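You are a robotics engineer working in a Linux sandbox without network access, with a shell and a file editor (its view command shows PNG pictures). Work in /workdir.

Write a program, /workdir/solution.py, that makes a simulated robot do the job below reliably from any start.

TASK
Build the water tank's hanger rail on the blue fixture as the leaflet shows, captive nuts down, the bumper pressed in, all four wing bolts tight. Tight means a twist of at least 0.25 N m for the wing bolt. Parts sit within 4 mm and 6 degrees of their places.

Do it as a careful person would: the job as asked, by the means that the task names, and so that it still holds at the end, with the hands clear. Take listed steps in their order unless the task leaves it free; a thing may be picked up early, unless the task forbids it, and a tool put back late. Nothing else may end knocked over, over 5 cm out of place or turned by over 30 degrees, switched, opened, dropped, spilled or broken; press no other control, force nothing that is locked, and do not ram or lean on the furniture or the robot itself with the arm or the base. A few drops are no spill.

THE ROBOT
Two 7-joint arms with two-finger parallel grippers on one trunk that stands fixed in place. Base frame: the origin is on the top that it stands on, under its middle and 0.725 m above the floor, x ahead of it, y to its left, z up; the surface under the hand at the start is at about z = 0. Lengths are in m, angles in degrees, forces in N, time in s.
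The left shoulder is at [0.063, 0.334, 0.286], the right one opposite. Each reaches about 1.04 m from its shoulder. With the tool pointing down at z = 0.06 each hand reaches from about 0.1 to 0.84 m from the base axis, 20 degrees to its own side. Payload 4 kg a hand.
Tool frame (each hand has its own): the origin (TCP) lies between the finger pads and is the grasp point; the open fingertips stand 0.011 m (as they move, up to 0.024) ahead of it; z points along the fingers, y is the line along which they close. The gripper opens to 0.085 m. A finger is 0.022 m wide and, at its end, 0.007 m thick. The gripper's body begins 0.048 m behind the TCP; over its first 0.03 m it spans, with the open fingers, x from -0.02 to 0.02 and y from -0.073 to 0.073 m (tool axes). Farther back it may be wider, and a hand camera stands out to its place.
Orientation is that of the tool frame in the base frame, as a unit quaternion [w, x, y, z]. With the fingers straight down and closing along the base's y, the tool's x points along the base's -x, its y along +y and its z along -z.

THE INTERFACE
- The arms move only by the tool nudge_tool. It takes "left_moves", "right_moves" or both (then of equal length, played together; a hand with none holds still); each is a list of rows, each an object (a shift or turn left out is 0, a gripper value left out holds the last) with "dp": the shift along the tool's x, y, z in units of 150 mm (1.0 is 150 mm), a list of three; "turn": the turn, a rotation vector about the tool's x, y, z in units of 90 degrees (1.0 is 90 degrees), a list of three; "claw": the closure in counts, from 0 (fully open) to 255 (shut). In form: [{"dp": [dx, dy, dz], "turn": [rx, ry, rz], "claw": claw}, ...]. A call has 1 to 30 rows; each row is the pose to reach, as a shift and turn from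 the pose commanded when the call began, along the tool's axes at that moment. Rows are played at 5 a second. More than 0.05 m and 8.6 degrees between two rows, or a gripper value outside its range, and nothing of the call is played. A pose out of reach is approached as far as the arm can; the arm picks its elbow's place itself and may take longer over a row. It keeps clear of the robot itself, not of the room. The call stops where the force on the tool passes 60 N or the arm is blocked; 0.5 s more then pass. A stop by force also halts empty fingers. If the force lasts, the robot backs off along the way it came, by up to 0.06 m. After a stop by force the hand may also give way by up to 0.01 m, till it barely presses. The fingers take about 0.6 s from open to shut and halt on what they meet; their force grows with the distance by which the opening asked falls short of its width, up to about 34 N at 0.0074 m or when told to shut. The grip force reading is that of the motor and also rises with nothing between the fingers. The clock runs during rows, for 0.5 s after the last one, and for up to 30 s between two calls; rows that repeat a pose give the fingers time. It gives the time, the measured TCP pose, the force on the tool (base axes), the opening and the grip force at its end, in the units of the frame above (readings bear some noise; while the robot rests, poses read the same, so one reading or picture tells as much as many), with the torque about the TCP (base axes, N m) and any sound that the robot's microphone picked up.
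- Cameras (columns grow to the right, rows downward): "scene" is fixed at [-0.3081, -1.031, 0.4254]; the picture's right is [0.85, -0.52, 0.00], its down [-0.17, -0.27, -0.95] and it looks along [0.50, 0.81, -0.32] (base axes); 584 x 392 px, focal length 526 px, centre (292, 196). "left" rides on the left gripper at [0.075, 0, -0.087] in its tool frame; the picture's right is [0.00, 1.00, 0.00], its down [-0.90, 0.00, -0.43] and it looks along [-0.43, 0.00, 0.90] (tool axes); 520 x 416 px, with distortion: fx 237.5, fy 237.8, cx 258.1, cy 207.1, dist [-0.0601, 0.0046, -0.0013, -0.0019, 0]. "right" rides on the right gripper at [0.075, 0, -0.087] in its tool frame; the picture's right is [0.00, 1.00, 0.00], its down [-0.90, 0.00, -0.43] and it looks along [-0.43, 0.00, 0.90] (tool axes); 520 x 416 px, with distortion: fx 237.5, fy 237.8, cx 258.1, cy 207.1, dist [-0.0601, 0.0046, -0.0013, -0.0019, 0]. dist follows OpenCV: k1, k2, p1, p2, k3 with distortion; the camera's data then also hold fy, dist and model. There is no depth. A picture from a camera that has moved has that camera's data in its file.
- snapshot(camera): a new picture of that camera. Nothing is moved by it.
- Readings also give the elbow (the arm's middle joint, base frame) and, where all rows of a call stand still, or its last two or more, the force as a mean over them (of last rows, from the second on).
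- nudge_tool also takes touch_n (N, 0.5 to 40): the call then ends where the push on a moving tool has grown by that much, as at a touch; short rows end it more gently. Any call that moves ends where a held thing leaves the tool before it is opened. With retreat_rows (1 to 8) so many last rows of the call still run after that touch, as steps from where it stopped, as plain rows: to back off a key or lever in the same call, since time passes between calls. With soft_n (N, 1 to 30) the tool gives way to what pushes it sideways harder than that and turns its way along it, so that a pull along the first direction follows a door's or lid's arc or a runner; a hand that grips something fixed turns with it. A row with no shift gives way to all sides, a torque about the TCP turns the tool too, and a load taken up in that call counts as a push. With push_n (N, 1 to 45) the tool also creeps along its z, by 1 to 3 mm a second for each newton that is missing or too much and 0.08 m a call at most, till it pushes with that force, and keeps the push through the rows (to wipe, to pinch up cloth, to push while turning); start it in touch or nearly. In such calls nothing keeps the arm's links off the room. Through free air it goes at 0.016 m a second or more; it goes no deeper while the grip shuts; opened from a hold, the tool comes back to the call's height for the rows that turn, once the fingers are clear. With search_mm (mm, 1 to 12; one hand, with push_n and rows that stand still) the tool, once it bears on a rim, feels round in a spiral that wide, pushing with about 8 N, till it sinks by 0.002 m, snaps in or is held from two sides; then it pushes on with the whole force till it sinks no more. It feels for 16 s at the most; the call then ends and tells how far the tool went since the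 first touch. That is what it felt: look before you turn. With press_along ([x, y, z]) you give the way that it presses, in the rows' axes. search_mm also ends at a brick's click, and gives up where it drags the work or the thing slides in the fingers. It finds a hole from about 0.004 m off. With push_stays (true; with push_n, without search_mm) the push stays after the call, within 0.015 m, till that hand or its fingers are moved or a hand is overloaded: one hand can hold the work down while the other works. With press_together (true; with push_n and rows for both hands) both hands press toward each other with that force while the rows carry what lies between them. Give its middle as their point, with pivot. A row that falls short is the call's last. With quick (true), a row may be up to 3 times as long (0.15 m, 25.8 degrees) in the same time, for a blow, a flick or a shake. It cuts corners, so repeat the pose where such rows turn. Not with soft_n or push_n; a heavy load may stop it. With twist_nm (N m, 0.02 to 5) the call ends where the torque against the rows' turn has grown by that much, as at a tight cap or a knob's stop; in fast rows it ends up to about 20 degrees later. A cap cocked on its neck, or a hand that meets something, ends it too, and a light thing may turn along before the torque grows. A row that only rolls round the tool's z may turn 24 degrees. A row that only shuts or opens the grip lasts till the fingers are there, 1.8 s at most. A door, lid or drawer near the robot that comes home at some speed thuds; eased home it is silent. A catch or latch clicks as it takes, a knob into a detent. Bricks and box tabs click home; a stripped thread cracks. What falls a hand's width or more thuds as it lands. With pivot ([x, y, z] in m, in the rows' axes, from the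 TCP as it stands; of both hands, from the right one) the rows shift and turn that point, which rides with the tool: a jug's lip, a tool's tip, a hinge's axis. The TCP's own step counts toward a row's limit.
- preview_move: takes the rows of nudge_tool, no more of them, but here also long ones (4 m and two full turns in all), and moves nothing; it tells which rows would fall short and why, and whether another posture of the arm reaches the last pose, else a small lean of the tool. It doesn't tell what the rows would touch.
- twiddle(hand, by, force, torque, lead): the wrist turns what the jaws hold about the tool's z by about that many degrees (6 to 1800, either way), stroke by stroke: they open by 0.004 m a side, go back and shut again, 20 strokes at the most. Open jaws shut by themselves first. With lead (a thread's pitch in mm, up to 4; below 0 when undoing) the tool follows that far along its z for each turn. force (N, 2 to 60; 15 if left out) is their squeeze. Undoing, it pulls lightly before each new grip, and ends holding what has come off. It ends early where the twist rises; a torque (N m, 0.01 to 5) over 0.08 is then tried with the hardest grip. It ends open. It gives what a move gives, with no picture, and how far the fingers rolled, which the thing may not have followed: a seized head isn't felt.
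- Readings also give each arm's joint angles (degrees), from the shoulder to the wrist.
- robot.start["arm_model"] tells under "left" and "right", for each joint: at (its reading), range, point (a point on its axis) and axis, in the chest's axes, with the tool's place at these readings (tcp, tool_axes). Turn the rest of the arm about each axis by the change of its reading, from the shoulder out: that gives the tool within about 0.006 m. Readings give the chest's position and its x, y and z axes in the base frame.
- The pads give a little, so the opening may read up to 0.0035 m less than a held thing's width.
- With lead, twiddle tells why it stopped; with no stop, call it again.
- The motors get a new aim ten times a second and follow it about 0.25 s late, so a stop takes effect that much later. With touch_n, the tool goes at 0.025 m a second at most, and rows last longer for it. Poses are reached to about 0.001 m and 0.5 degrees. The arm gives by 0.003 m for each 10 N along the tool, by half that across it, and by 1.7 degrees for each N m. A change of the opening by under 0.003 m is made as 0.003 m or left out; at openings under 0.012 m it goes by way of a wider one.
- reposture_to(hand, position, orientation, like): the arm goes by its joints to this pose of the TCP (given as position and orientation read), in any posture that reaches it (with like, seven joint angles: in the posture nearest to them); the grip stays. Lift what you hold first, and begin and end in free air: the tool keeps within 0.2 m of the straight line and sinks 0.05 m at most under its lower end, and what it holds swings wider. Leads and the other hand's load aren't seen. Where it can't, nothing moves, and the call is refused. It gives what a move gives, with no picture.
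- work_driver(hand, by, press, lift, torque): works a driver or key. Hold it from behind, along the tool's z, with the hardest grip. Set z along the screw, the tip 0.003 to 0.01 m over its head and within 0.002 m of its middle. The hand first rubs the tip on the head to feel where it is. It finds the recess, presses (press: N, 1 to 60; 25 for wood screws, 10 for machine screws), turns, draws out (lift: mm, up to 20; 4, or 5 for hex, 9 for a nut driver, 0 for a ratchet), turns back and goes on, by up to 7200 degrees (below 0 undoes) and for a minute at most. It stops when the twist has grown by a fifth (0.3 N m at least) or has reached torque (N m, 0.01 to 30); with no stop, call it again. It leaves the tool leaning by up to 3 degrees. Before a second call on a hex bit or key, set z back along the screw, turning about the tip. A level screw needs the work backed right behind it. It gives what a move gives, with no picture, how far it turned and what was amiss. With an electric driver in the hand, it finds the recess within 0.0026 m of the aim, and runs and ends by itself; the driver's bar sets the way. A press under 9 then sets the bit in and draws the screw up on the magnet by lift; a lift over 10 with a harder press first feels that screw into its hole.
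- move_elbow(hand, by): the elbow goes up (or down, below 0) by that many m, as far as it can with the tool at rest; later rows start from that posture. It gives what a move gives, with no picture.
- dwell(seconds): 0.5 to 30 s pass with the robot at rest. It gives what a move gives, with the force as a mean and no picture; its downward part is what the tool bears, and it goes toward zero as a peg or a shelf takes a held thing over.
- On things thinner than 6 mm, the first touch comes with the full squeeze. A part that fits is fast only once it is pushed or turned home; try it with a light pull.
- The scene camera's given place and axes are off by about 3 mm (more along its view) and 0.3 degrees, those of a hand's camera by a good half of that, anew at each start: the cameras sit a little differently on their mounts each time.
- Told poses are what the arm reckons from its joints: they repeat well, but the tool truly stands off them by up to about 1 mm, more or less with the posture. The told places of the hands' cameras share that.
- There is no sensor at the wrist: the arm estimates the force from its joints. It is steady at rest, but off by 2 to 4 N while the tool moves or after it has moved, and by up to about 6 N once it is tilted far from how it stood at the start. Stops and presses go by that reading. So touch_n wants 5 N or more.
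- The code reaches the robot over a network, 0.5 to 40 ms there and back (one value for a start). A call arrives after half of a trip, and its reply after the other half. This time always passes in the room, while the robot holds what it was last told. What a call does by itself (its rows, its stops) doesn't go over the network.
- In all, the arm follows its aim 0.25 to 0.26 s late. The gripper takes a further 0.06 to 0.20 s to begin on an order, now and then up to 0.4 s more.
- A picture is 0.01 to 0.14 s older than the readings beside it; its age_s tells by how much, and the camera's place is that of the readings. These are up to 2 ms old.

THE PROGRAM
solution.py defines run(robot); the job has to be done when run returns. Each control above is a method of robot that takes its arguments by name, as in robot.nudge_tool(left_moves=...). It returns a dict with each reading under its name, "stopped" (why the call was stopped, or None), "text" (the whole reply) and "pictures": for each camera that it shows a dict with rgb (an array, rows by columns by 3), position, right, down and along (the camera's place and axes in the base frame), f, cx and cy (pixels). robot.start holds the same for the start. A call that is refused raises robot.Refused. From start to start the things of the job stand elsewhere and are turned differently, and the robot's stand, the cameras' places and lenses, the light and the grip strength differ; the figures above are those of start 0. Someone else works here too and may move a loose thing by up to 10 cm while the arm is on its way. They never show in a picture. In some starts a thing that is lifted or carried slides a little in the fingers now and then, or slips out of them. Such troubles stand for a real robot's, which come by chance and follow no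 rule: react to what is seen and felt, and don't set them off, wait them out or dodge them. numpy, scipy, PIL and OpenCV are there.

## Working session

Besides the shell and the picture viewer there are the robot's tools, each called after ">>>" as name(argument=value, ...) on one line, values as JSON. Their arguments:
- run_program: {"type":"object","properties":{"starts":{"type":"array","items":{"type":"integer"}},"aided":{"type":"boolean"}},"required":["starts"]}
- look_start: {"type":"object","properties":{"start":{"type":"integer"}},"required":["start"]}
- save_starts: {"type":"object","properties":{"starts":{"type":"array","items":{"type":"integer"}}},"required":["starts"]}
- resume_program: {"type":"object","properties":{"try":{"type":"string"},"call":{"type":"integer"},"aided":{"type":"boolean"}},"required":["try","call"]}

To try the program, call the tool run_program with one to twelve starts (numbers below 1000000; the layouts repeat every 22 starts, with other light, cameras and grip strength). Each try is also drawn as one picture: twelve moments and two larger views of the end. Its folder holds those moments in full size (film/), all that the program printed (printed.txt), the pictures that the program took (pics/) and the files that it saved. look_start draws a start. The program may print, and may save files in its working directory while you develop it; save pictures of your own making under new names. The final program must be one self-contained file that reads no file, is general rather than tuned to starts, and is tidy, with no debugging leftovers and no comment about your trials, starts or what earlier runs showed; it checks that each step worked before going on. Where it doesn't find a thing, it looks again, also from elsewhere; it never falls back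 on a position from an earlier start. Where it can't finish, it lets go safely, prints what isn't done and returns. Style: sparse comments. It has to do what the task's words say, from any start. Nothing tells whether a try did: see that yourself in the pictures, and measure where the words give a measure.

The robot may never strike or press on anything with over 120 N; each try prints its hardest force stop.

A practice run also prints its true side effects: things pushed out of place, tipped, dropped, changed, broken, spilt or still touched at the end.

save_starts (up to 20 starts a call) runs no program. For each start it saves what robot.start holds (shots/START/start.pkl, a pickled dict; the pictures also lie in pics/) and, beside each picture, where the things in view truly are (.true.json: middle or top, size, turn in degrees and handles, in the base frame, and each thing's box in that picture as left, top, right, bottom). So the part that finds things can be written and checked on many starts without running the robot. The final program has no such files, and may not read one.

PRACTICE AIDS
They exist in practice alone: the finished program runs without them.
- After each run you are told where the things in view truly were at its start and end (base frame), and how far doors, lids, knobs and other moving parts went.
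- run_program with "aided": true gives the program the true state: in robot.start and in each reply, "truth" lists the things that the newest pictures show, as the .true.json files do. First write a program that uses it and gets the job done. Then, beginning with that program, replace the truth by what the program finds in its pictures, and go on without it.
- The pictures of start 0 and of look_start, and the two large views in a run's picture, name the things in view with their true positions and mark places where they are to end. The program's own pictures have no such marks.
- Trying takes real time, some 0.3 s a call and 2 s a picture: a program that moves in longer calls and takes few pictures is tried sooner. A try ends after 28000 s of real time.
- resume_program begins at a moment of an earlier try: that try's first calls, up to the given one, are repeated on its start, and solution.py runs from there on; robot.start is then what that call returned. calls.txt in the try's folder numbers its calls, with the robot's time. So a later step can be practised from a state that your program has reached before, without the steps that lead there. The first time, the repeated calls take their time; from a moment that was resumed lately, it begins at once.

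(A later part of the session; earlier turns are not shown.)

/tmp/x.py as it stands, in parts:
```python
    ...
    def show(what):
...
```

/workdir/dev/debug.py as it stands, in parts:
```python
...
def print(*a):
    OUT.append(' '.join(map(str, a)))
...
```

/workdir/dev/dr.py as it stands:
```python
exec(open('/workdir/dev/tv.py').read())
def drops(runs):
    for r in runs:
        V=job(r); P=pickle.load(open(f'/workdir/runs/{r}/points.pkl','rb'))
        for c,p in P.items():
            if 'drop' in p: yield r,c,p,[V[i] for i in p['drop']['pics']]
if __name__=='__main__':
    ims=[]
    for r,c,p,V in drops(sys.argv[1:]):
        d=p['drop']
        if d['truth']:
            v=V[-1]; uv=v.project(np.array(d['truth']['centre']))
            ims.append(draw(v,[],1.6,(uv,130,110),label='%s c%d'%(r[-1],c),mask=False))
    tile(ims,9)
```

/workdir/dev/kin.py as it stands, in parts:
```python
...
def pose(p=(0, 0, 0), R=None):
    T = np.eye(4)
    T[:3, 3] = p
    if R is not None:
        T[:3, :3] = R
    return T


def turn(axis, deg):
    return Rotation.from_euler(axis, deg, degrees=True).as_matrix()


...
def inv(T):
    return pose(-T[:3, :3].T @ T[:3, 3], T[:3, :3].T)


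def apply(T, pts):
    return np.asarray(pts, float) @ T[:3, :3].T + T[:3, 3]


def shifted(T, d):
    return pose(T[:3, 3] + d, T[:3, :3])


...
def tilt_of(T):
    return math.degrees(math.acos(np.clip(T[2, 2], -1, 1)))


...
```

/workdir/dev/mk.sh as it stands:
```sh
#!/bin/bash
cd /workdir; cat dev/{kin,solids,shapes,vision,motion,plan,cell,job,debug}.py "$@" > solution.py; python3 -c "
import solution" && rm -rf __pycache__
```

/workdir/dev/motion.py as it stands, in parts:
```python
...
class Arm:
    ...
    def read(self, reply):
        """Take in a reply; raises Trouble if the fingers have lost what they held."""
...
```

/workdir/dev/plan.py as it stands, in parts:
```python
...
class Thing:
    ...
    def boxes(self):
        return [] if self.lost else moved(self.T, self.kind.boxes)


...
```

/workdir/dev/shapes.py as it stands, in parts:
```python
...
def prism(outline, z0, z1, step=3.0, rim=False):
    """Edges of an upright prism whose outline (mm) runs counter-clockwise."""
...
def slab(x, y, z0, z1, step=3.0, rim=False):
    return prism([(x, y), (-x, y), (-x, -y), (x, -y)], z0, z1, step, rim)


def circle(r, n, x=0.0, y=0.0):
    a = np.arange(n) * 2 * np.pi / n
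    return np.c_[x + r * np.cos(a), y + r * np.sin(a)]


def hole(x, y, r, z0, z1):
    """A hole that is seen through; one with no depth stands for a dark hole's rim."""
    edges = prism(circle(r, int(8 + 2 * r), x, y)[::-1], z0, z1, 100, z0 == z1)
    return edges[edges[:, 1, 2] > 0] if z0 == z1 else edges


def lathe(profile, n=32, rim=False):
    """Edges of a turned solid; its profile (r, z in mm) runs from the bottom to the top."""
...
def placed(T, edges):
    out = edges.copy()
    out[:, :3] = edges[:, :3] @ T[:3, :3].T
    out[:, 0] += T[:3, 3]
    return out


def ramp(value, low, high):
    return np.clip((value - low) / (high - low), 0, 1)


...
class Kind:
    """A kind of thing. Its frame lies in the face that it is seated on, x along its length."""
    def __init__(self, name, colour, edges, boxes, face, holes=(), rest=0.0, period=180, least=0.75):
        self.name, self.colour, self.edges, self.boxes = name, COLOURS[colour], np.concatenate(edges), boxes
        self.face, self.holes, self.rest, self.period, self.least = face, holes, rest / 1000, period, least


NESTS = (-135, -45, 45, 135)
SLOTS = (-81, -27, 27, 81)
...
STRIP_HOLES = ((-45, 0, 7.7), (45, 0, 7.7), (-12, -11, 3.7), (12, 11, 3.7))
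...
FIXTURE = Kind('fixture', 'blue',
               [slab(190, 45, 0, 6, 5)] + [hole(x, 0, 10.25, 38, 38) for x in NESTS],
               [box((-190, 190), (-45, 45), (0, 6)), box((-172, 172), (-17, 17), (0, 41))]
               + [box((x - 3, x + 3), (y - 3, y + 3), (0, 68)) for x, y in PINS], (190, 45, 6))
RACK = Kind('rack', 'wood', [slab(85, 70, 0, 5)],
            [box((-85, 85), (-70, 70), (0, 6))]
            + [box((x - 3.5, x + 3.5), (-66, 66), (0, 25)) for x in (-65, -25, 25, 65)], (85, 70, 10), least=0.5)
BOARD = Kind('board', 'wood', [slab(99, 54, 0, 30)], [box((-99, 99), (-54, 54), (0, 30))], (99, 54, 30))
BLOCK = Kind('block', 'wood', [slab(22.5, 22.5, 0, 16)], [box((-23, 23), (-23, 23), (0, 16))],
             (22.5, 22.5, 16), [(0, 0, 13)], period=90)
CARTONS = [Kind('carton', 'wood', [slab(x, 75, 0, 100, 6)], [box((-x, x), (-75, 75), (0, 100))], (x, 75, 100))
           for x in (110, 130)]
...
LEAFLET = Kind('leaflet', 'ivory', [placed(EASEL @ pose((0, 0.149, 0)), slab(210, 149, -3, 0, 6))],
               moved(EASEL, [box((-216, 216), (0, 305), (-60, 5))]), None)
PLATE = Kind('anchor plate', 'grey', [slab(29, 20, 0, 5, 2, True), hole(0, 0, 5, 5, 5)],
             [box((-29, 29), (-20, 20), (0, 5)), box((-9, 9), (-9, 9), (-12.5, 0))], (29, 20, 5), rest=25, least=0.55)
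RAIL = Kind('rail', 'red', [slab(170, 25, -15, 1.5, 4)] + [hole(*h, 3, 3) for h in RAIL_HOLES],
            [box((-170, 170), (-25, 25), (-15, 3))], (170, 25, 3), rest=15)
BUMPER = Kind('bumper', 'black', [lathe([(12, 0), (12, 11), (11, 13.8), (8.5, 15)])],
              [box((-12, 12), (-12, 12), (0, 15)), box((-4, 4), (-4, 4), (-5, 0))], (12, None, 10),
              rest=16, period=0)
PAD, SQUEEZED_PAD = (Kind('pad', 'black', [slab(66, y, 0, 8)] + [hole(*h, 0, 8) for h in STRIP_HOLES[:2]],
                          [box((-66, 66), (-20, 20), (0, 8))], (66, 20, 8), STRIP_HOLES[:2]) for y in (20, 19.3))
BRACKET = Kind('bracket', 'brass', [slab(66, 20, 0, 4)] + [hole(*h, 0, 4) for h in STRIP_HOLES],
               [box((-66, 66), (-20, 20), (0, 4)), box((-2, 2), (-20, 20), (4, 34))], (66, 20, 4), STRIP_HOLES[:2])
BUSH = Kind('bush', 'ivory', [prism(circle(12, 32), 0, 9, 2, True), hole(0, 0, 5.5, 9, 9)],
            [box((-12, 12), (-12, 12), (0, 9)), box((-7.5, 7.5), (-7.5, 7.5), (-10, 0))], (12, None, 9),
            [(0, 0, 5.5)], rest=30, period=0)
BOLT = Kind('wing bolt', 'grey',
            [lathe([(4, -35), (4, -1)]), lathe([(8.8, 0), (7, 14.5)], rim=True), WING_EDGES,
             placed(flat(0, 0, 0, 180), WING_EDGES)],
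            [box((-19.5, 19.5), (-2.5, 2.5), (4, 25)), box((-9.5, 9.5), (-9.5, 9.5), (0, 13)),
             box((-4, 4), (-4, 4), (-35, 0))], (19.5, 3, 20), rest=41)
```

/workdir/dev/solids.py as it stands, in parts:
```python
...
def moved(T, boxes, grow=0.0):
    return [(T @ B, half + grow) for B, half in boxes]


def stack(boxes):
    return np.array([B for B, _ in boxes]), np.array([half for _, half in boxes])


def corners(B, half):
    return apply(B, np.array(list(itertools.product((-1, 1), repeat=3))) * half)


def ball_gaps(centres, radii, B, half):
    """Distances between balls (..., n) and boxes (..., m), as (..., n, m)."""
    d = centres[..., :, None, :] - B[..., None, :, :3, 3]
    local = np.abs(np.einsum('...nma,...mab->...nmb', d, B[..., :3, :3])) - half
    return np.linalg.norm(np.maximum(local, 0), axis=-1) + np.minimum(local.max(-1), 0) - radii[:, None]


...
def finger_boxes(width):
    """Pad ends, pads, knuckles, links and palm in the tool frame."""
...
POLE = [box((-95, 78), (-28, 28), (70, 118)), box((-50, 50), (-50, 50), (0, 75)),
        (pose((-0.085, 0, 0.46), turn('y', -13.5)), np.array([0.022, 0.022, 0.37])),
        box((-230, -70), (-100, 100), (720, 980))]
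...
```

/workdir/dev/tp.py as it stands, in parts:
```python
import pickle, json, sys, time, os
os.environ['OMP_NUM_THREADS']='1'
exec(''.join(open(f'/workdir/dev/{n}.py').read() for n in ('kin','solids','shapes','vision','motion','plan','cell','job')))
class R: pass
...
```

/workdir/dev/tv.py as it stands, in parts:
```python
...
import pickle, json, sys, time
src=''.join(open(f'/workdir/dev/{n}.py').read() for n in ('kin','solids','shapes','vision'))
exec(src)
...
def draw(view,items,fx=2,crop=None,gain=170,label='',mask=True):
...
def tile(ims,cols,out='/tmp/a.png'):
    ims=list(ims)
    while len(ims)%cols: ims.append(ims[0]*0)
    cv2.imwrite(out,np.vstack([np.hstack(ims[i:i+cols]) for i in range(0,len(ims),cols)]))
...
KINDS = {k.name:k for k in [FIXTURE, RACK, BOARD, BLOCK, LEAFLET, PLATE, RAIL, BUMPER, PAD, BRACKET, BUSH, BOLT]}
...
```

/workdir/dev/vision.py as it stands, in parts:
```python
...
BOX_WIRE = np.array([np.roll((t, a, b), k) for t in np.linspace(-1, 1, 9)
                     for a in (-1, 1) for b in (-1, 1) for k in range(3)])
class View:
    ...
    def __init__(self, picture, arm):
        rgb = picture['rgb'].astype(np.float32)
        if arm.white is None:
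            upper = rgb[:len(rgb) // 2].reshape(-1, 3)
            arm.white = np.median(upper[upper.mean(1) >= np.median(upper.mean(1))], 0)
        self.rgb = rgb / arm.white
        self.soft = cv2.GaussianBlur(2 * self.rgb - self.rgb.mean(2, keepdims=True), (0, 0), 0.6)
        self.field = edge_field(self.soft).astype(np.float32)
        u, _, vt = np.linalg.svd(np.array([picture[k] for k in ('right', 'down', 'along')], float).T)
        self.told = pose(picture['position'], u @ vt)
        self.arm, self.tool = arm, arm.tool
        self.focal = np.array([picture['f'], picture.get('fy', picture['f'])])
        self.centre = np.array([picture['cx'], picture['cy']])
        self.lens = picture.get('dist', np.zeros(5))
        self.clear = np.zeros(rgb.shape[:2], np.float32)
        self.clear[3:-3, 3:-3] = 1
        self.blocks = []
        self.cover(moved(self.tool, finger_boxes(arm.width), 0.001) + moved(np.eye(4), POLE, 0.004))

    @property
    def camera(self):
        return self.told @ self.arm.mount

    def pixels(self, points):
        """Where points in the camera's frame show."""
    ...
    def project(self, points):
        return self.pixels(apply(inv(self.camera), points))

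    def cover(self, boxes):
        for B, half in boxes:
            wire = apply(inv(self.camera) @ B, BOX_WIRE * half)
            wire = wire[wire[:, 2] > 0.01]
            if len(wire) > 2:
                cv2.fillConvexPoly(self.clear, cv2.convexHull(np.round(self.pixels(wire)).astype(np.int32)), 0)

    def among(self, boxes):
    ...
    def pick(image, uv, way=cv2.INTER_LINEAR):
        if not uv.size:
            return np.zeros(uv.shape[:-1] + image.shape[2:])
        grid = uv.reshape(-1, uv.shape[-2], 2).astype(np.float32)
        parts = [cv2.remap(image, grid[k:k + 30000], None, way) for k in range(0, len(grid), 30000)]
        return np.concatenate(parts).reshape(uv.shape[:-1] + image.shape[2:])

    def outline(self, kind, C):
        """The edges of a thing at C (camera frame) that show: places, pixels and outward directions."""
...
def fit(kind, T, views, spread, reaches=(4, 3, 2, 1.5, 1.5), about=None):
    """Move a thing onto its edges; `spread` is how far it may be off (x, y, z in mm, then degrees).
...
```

View /tmp/a.png

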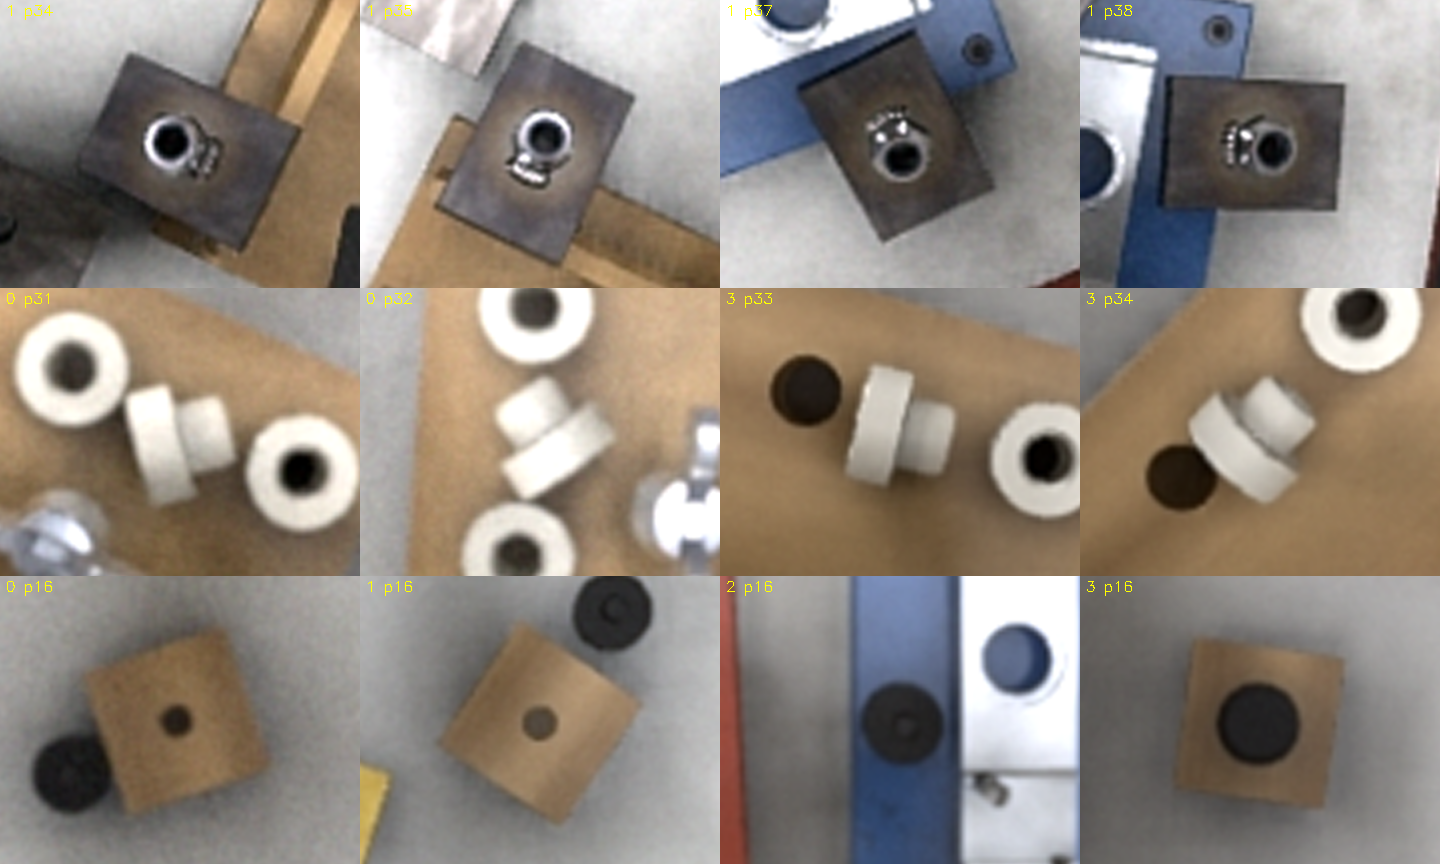

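```bash
cd /workdir; python3 - <<'E'
def sub(f,a,b,n=1):
    s=open(f'dev/{f}.py').read(); assert a in s,(f,a); open(f'dev/{f}.py','w').write(s.replace(a,b) if n==0 else s.replace(a,b,n))
sub('shapes',"""PLATE = Kind('anchor plate', 'grey', [slab(29, 20, 0, 5, 2, True), hole(0, 0, 5, 5, 5)],""",
"""PLATE = Kind('anchor plate', 'grey',
             [slab(29, 20, 0, 5, 2, True), hole(0, 0, 5, 5, 5), placed(FLIP, hole(0, 0, 4.6, 12.5, 12.5)),
              placed(FLIP, lathe([(8.3, 5), (8.3, 12.5)], 20))],""")
sub('shapes',"NESTS = (","FLIP = pose(R=turn('x', 180))\nNESTS = (")
sub('shapes',"[lathe([(12, 0), (12, 11), (11, 13.8), (8.5, 15)])],","\n              [lathe([(12, 0), (12, 11), (11, 13.8), (8.5, 15)]), placed(FLIP, lathe([(4, 1), (4, 5)], 16))],")
sub('shapes',"[prism(circle(12, 32), 0, 9, 2, True), hole(0, 0, 5.5, 9, 9)],","""
            [prism(circle(12, 32), 0, 9, 2, True), hole(0, 0, 5.5, 9, 9), placed(FLIP, hole(0, 0, 5.5, 10, 10)),
             placed(FLIP, lathe([(7.5, 1), (7.5, 10)], 24))],""")
sub('shapes',"[slab(66, 20, 0, 4)] + [hole(*h, 0, 4) for h in STRIP_HOLES],","\n               [slab(66, 20, 0, 4), slab(2, 20, 5, 34)] + [hole(*h, 0, 4) for h in STRIP_HOLES],")
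sub('shapes',"""        self.face, self.holes, self.rest, self.period, self.least = face, holes, rest / 1000, period, least
""","""        self.face, self.holes, self.rest, self.period, self.least = face, holes, rest / 1000, period, least
        points = np.concatenate([corners(B, half) for B, half in boxes])
        self.middle, self.half = (points.max(0) + points.min(0)) / 2, np.ptp(points, axis=0) / 2
""")
sub('vision',"""    def cover(self, boxes):
        for B, half in boxes:
            wire = apply(inv(self.camera) @ B, BOX_WIRE * half)
            wire = wire[wire[:, 2] > 0.01]
            if len(wire) > 2:
                cv2.fillConvexPoly(self.clear, cv2.convexHull(np.round(self.pixels(wire)).astype(np.int32)), 0)
""","""    def shade(self, boxes):
        \"\"\"Where in the picture these boxes show.\"\"\"
        mask = np.zeros(self.rgb.shape[:2], np.float32)
        for B, half in boxes:
            wire = apply(inv(self.camera) @ B, BOX_WIRE * half)
            wire = wire[wire[:, 2] > 0.01]
            if len(wire) > 2:
                cv2.fillConvexPoly(mask, cv2.convexHull(np.round(self.pixels(wire)).astype(np.int32)), 1)
        return mask
""")
sub('vision',"""        self.clear = np.zeros(rgb.shape[:2], np.float32)
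        self.clear[3:-3, 3:-3] = 1
        self.blocks = []
        self.cover(moved(self.tool, finger_boxes(arm.width), 0.001) + moved(np.eye(4), POLE, 0.004))
""","""        hidden = self.shade(moved(self.tool, finger_boxes(arm.width), 0.001) + moved(np.eye(4), POLE, 0.004))
        self.clear = np.pad(1 - hidden[3:-3, 3:-3], 3)
        self.blocks = []
""")
E
sed -i 's/ $//' dev/shapes.py
cat > dev/search.py <<'E'


# ---------------------------------------------------------------- search for a part that may lie any way

def unexplained(view, kind, things):
    """For each pixel, how much it stands out in the colour of a kind where no known thing accounts for that."""
    looks = kind.colour(view.rgb) * view.clear
    for thing in things:
        own = 1 if thing.kind.colour is kind.colour or thing.kind is LEAFLET else thing.kind.colour(view.rgb)
        looks = looks * (1 - view.shade(moved(np.eye(4), thing.boxes, 0.001)) * own)
    grey = np.clip(view.rgb.mean(2) * 160, 0, 255).astype(np.uint8)
    contrast = ramp(np.abs(grey / (cv2.medianBlur(grey, 71) + 10.0) - 0.93), 0.12, 0.3)
    return cv2.erode(looks.astype(np.float32), np.ones((3, 3))) * np.maximum(contrast, np.linalg.norm(view.field, axis=2))


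def suspects(kind, views, things, point, count):
    """The places near a point where the pictures agree that something unexplained lies."""
    xy = np.arange(-0.18, 0.18, 0.004)
    grid = np.stack(np.meshgrid(point[0] + xy, point[1] + xy, np.arange(0.008, 0.09, 0.008)), -1).reshape(-1, 1, 3)
    total, seen = np.zeros(len(grid)), np.zeros(len(grid))
    for view in views:
        far = np.linalg.norm(view.camera[:3, 3] - point)
        size = 0.5 * np.median(kind.half) * view.focal[0] / far
        uv = view.project(grid)
        clear = view.pick(view.clear, uv)[:, 0]
        total += clear * np.log(0.03 + view.pick(cv2.GaussianBlur(unexplained(view, kind, things), (0, 0), size), uv)[:, 0])
        seen += clear
    score = np.where(seen > 1.5, np.exp(total / np.maximum(seen, 1)), 0)
    score *= np.exp(-np.linalg.norm(grid[:, 0, :2] - point[:2], axis=1) / 0.25)
    score[ball_gaps(grid[:, 0], np.zeros(len(grid)), *stack([b for t in things for b in t.boxes])).min(1) < 0] = 0
    out = []
    while len(out) < count and score.max() > 0.05:
        out.append(grid[score.argmax(), 0])
        score[np.linalg.norm((grid[:, 0] - out[-1]) * (1, 1, 0.6), axis=1) < 0.022] = 0
    return out


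@functools.lru_cache(None)
def attitudes(kind):
    """Turns that cover the ways in which a part can lie."""
    step = min(20, math.degrees(0.011 / kind.half.max()))
    steep = math.degrees(math.asin(min(1, 0.04 / kind.half.max())))
    lengthwise = kind.period and kind.half.argmax() == 0
    rolls = range(0, 360 if lengthwise else kind.period or 1, 30)
    return [turn('z', yaw) @ turn('y', pitch) @ turn('x', roll) @ turn('y', 0 if lengthwise else 90)
            for pitch in np.linspace(-steep, steep, 2 * round(steep / step) + 1)
            for yaw in np.linspace(0, 180 if lengthwise else 360, endpoint=False,
                                   num=1 + int((180 if lengthwise else 360) * math.cos(math.radians(pitch)) / step))
            for roll in rolls]


def responses(view, play):
    """For eight directions, how near each pixel is to an edge that runs so, over what is usual around it."""
    out = []
    for angle in np.arange(8) * np.pi / 4:
        along = np.maximum(view.field @ np.array([np.cos(angle), np.sin(angle)], np.float32), 0) ** 1.5 * view.clear
        near = cv2.GaussianBlur(cv2.dilate(along, np.ones((2 * play + 1,) * 2)), (0, 0), play)
        out.append(np.pad(near - 0.6 * cv2.GaussianBlur(near, (0, 0), 12), 100))
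    return out


def ways_to_lie(kind, views, middle, count):
    """The poses near a place, in any attitude, whose outlines agree best with the pictures."""
    span = max(0.018, 0.4 * kind.half.max())
    offsets = np.array(list(itertools.product(*[np.linspace(-span, span, 15)] * 2, np.arange(-0.018, 0.02, 0.003))))
    sights = []
    for view in views:
        shift = np.round(view.project(middle + offsets) - view.project(middle)).astype(int)
        n = min(40, np.abs(shift).max())
        sights.append((view, inv(view.camera), responses(view, 2 if kind.period else 1), n, np.clip(shift, -n, n) + n))
    found = []
    for R in attitudes(kind):
        T = pose(middle - R @ kind.middle, R)
        lowest = (kind.edges[:, 0] @ T[2, :3]).min() + T[2, 3] + offsets[:, 2]
        score = np.where(lowest > -0.005, 0.0, -9.0)
        for view, back, maps, n, at in sights:
            _, uv, out = view.outline(kind, back @ T)
            keep = slice(None, None, len(uv) // 50 + 1)
            ways = np.round(np.arctan2(out[keep, 1], out[keep, 0]) * 8 / np.pi).astype(int) % 8
            total = np.zeros((2 * n + 1,) * 2, np.float32)
            for (u, v), k in zip(np.round(uv[keep]).astype(int) + 100, ways):
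                total += maps[k][v - n:v + n + 1, u - n:u + n + 1]
            score += total[at[:, 1], at[:, 0]] / (len(ways) + 8)
        found.append((score.max(), shifted(T, offsets[score.argmax()])))
    return [T for _, T in sorted(found, key=lambda f: -f[0])[:count]]


def fit_free(kind, T, views, reaches):
    """Fit all six ways in which a part may be off; returns the pose and the share of its edges that are met."""
    about = T @ pose(kind.middle)
    sway = math.degrees(0.005 / kind.half.max())
    T, met, shown = fit(kind, T, views, (4, 4, 4, 12, min(sway, 12), min(sway, 12) * bool(kind.period)), reaches, about)
    return T, met * shown / (shown + 10)
E
sed -i 's/{kin,solids,shapes,vision,motion/{kin,solids,shapes,vision,search,motion/' dev/mk.sh
sed -i "s/('kin','solids','shapes','vision'))/('kin','solids','shapes','vision','search'))/" dev/tv.py
sed -i "s/'vision','motion'/'vision','search','motion'/" dev/tp.py
cat > dev/ts.py <<'E'
import os; os.environ['OMP_NUM_THREADS']='1'
exec(open('/workdir/dev/dr.py').read().split("if __name__")[0])
cv2.setNumThreads(1)
KL = [FIXTURE, RACK, BOARD, BLOCK, *CARTONS, LEAFLET, PLATE, RAIL, BUMPER, PAD, BRACKET, BUSH, BOLT]
class Th:
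    def __init__(s,k,d): s.kind=KL[k]; s.T=d['T']; s.boxes=[] if d['lost'] else moved(s.T,s.kind.boxes)
ALL=list(drops(['026_start%d'%s for s in range(4)]))
def case(i):
    r,c,p,V=ALL[i]; d=p['drop']; return '%s c%d'%(r[-1],c),KINDS[d['kind']],[Th(k,dd) for k,dd,_ in p['things']],V,d
if __name__=='__main__':
    ims=[]
    for i in range(len(ALL)):
        name,kind,things,V,d=case(i)
        S=suspects(kind,V[:2],things,d['at'][:3,3]*(1,1,0),12)
        t=d['truth'] and np.array(d['truth']['centre'])
        print(i,name,kind.name,len(S),None if t is None else [(k,np.round((s-t)*1000).tolist()) for k,s in enumerate(S) if np.linalg.norm(s-t)<0.028])
        if i in eval(sys.argv[1]):
            v=V[1]; a=draw(v,[],1,mask=False,label=name); a=(a*0.6).astype(np.uint8); a[...,2]=np.maximum(a[...,2],np.clip(unexplained(v,kind,things)*255,0,255))
            for k,s in enumerate(S): cv2.putText(a,str(k),tuple(v.project(s).astype(int)),0,0.4,(0,255,0),1)
            ims.append(a)
    tile(ims,3)
E
python3 dev/ts.py "[2,4,6,16,18,27]"
```

```text
0 0 c65 bumper 12 None
1 0 c82 wing bolt 12 None
2 0 c99 wing bolt 12 [(3, [-0.0, -7.0, 5.0]), (8, [4.0, 17.0, 13.0])]
3 0 c128 bush 12 [(2, [-8.0, 0.0, -8.0])]
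4 0 c155 bush 12 [(0, [2.0, -0.0, -1.0])]
5 0 c172 anchor plate 12 [(0, [0.0, 1.0, -13.0]), (1, [0.0, 1.0, 27.0]), (5, [0.0, 21.0, 11.0]), (7, [12.0, -15.0, 3.0]), (8, [-16.0, -11.0, 3.0]), (10, [20.0, 9.0, -5.0])]
6 0 c199 anchor plate 12 [(1, [-2.0, -19.0, -2.0]), (6, [-2.0, 5.0, -2.0])]
7 0 c224 anchor plate 12 [(1, [0.0, -3.0, 27.0]), (2, [0.0, -3.0, -13.0]), (9, [0.0, -23.0, 3.0]), (10, [0.0, 17.0, 3.0])]
8 0 c242 bracket 12 [(0, [4.0, 3.0, 23.0]), (2, [-4.0, 11.0, -9.0]), (3, [8.0, -9.0, -9.0]), (11, [-12.0, -9.0, 7.0])]
9 0 c261 pad 12 [(1, [5.0, 15.0, 4.0]), (3, [1.0, -5.0, 20.0]), (5, [1.0, -25.0, 4.0])]
10 0 c286 wing bolt 12 [(5, [1.0, -0.0, 12.0])]
11 0 c314 wing bolt 12 []
12 1 c63 bumper 12 None
13 1 c90 wing bolt 12 [(7, [7.0, 12.0, -4.0])]
14 1 c128 bush 12 [(1, [-2.0, -5.0, 18.0]), (9, [10.0, 11.0, 2.0])]
15 1 c151 bush 12 [(11, [7.0, 13.0, 6.0])]
16 1 c169 anchor plate 12 [(2, [0.0, -1.0, -1.0]), (3, [20.0, -1.0, 15.0]), (4, [8.0, 19.0, 7.0]), (11, [-12.0, -17.0, 15.0])]
17 1 c186 anchor plate 12 [(2, [6.0, -18.0, -14.0]), (5, [-14.0, -14.0, 2.0]), (11, [2.0, 2.0, 2.0])]
18 1 c203 anchor plate 12 [(4, [0.0, 2.0, -9.0]), (7, [-20.0, -2.0, 7.0]), (9, [16.0, -6.0, 15.0]), (10, [12.0, 18.0, 7.0])]
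19 1 c235 pad 12 [(0, [-1.0, -1.0, 4.0]), (3, [7.0, 19.0, 12.0])]
20 1 c259 wing bolt 12 [(4, [0.0, -1.0, 4.0])]
21 1 c283 wing bolt 12 [(3, [0.0, -1.0, -4.0])]
22 1 c304 bush 12 []
23 1 c321 bush 12 [(8, [-1.0, -4.0, 4.0])]
24 2 c67 bumper 12 None
25 2 c91 wing bolt 12 [(0, [-0.0, 0.0, 18.0]), (1, [-0.0, 0.0, -22.0]), (2, [-0.0, 20.0, -6.0]), (6, [20.0, -4.0, -6.0]), (7, [-8.0, -20.0, -14.0])]
26 2 c118 wing bolt 12 [(1, [3.0, -7.0, 9.0]), (4, [3.0, 25.0, 9.0])]
27 2 c138 bush 12 [(4, [7.0, -3.0, -3.0])]
28 2 c162 bush 12 [(1, [-1.0, -8.0, 2.0])]
29 2 c179 anchor plate 12 [(1, [0.0, -1.0, 27.0]), (2, [4.0, -1.0, -13.0]), (3, [12.0, 15.0, 11.0]), (6, [-16.0, -9.0, -5.0]), (7, [16.0, -13.0, 11.0]), (9, [-12.0, 15.0, -13.0])]
30 2 c196 anchor plate 12 [(0, [1.0, -1.0, -5.0]), (11, [5.0, 19.0, 11.0])]
31 2 c229 pad 12 [(2, [2.0, 23.0, 4.0]), (3, [2.0, 3.0, 20.0]), (5, [-2.0, -17.0, 4.0])]
32 2 c255 wing bolt 12 [(7, [-2.0, -0.0, 12.0])]
33 2 c272 wing bolt 12 [(1, [-9.0, 4.0, 19.0]), (2, [-1.0, -4.0, -13.0])]
34 2 c296 bush 12 [(2, [-2.0, -5.0, 10.0])]
35 2 c319 bush 12 [(0, [3.0, 10.0, 0.0])]
36 3 c65 bumper 12 None
37 3 c81 wing bolt 12 None
38 3 c104 wing bolt 12 [(0, [-0.0, 4.0, 12.0]), (5, [16.0, 16.0, -12.0]), (11, [-4.0, 24.0, -4.0])]
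39 3 c129 bush 12 [(0, [-0.0, 5.0, 10.0])]
40 3 c153 bush 12 [(0, [-3.0, -1.0, 7.0])]
41 3 c173 anchor plate 12 [(9, [-9.0, 0.0, -1.0])]
42 3 c192 anchor plate 12 None
43 3 c216 anchor plate 12 None
44 3 c234 bracket 12 None
45 3 c254 pad 12 None
46 3 c272 wing bolt 12 None
47 3 c291 wing bolt 12 None
48 3 c311 bush 12 None
49 3 c333 bush 12 None
```

View /tmp/a.png

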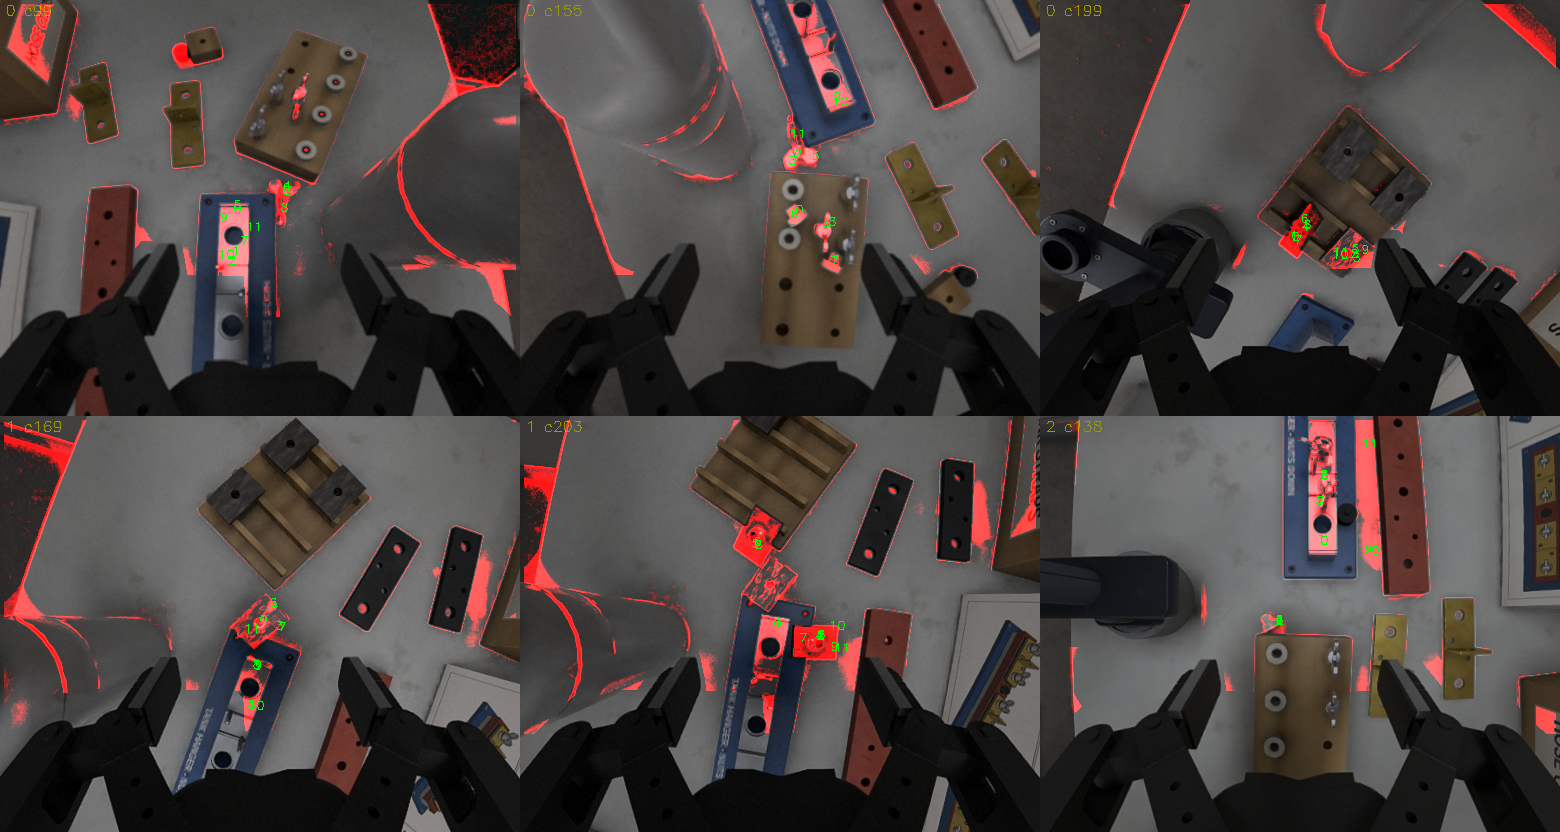

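```bash
cd /workdir; python3 - <<'E'
s=open('dev/search.py').read()
a=s.index('def unexplained'); b=s.index('@functools.lru_cache(None)\ndef attitudes')
s=s[:a]+'''def unexplained(view, kind, things):
    """For each pixel, how much it stands out in the colour of a kind where no known thing accounts for that."""
    looks, covered = kind.colour(view.rgb) * view.clear, 0
    for thing in things:
        own = 1 if thing.kind.colour is kind.colour or thing.kind is LEAFLET else thing.kind.colour(view.rgb)
        looks = looks * (1 - view.shade(moved(np.eye(4), thing.boxes, 0.001)) * own)
        covered = np.maximum(covered, view.shade(moved(np.eye(4), thing.boxes[:1], -0.002)))
        if thing.kind is FIXTURE:
            looks = looks * (1 - 0.7 * view.shade(thing.boxes[1:2]))
    grey = np.clip(view.rgb.mean(2) * 160, 0, 255).astype(np.uint8)
    dark = ramp(grey / (cv2.medianBlur(grey, 71) + 1.0), 0.85, 0.65)
    stands_out = np.max([dark, covered, np.linalg.norm(view.field, axis=2)], 0)
    return cv2.erode(looks.astype(np.float32), np.ones((3, 3))) * stands_out


def suspects(kind, views, things, point, count):
    """The places near a point where the pictures agree that something unexplained lies."""
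    xy = np.arange(-0.2, 0.2, 0.004)
    grid = np.stack(np.meshgrid(point[0] + xy, point[1] + xy, np.arange(0.008, 0.09, 0.008)), -1).reshape(-1, 3)
    total, seen = np.zeros(len(grid)), np.zeros(len(grid))
    for view in views:
        size = 0.5 * np.median(kind.half) * view.focal[0] / np.linalg.norm(view.camera[:3, 3] - point)
        strange = cv2.GaussianBlur(unexplained(view, kind, things), (0, 0), size)
        uv = view.project(grid)[:, None]
        clear = view.pick(view.clear, uv)[:, 0]
        total += clear * np.log(0.03 + view.pick(strange, uv)[:, 0])
        seen += clear
    score = np.where(seen > 1.5, np.exp(total / np.maximum(seen, 1)), 0)
    score *= np.exp(-np.linalg.norm(grid[:, :2] - point[:2], axis=1) / 0.4)
    out = []
    while len(out) < count and score.max() > 0.04:
        out.append(grid[score.argmax()])
        score[np.linalg.norm((grid - out[-1]) * (1, 1, 0.6), axis=1) < 0.012 + 0.6 * kind.half.max()] = 0
    return out


'''+s[b:]
open('dev/search.py','w').write(s)
E
cat > /tmp/c.py <<'E'
exec(open('/workdir/dev/ts.py').read().split("\nif __name__")[0])
def one(i):
    name,kind,things,V,d=case(i); t=np.array(d['truth']['centre']); t0=time.time()
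    C=ways_to_lie(kind,V[:2],t+(0.005,-0.004,0.004),30); t1=time.time()
    F=[fit_free(kind,T,V[:2],(6,4,3,2,1.5,1.5)) for T in C]; k=int(np.argmax([f[1] for f in F])); T,met=F[k]
    o='%d %s %s n%d rank %d met %.2f err %s tilt %.0f/%d  %.1fs %.1fs'%(i,name,kind.name,len(attitudes(kind)),k,met,np.round((apply(T,kind.middle)-t)*1000),tilt_of(T),d['truth']['tilt'],t1-t0,time.time()-t1)
    return o,draw(V[1],[(kind,T)],2.5,(V[1].project(t),90,80),label=name,mask=False)
from multiprocessing import Pool
R=Pool(2).map(one,[2,4,6,15,16,17,18,23,25,26,27,33,40,41,8,19],1)
for o,_ in R: print(o)
tile([a for _,a in R],8)
E
python3 /tmp/c.py
```

```text
2 0 c99 wing bolt n570 rank 14 met 0.66 err [ 0. -3.  1.] tilt 115/101  0.9s 0.4s
4 0 c155 bush n95 rank 0 met 0.91 err [-13. -24. -11.] tilt 10/90  0.3s 0.3s
6 0 c199 anchor plate n624 rank 16 met 0.68 err [ 19.  11. -14.] tilt 3/50  0.8s 0.4s
15 1 c151 bush n95 rank 14 met 0.65 err [ -2.   0. -10.] tilt 8/180  0.2s 0.3s
16 1 c169 anchor plate n624 rank 25 met 0.90 err [-1. -0. -4.] tilt 8/0  0.7s 0.4s
17 1 c186 anchor plate n624 rank 0 met 0.92 err [-0. -1.  5.] tilt 152/151  0.8s 0.4s
18 1 c203 anchor plate n624 rank 1 met 0.91 err [-3.  1. 16.] tilt 164/165  0.7s 0.4s
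23 1 c321 bush n95 rank 0 met 0.72 err [ -0.  -0. -11.] tilt 73/65  0.2s 0.3s
25 2 c91 wing bolt n570 rank 5 met 0.76 err [ 0.  6. -1.] tilt 15/0  0.8s 0.4s
26 2 c118 wing bolt n570 rank 16 met 0.74 err [ 1. -0.  3.] tilt 25/25  0.8s 0.4s
27 2 c138 bush n95 rank 12 met 0.74 err [-3. -1. -3.] tilt 91/90  0.2s 0.3s
33 2 c272 wing bolt n570 rank 9 met 0.75 err [-3.  3. 20.] tilt 125/120  0.8s 0.4s
40 3 c153 bush n95 rank 3 met 0.81 err [-1.  1.  0.] tilt 89/90  0.2s 0.4s
41 3 c173 anchor plate n624 rank 5 met 0.93 err [-1. -0.  5.] tilt 21/0  0.8s 0.4s
8 0 c242 bracket n1884 rank 2 met 0.94 err [ 1.  0. -1.] tilt 1/0  2.5s 0.4s
19 1 c235 pad n1884 rank 11 met 0.97 err [-0.  0.  0.] tilt 6/0  2.0s 0.4s
```

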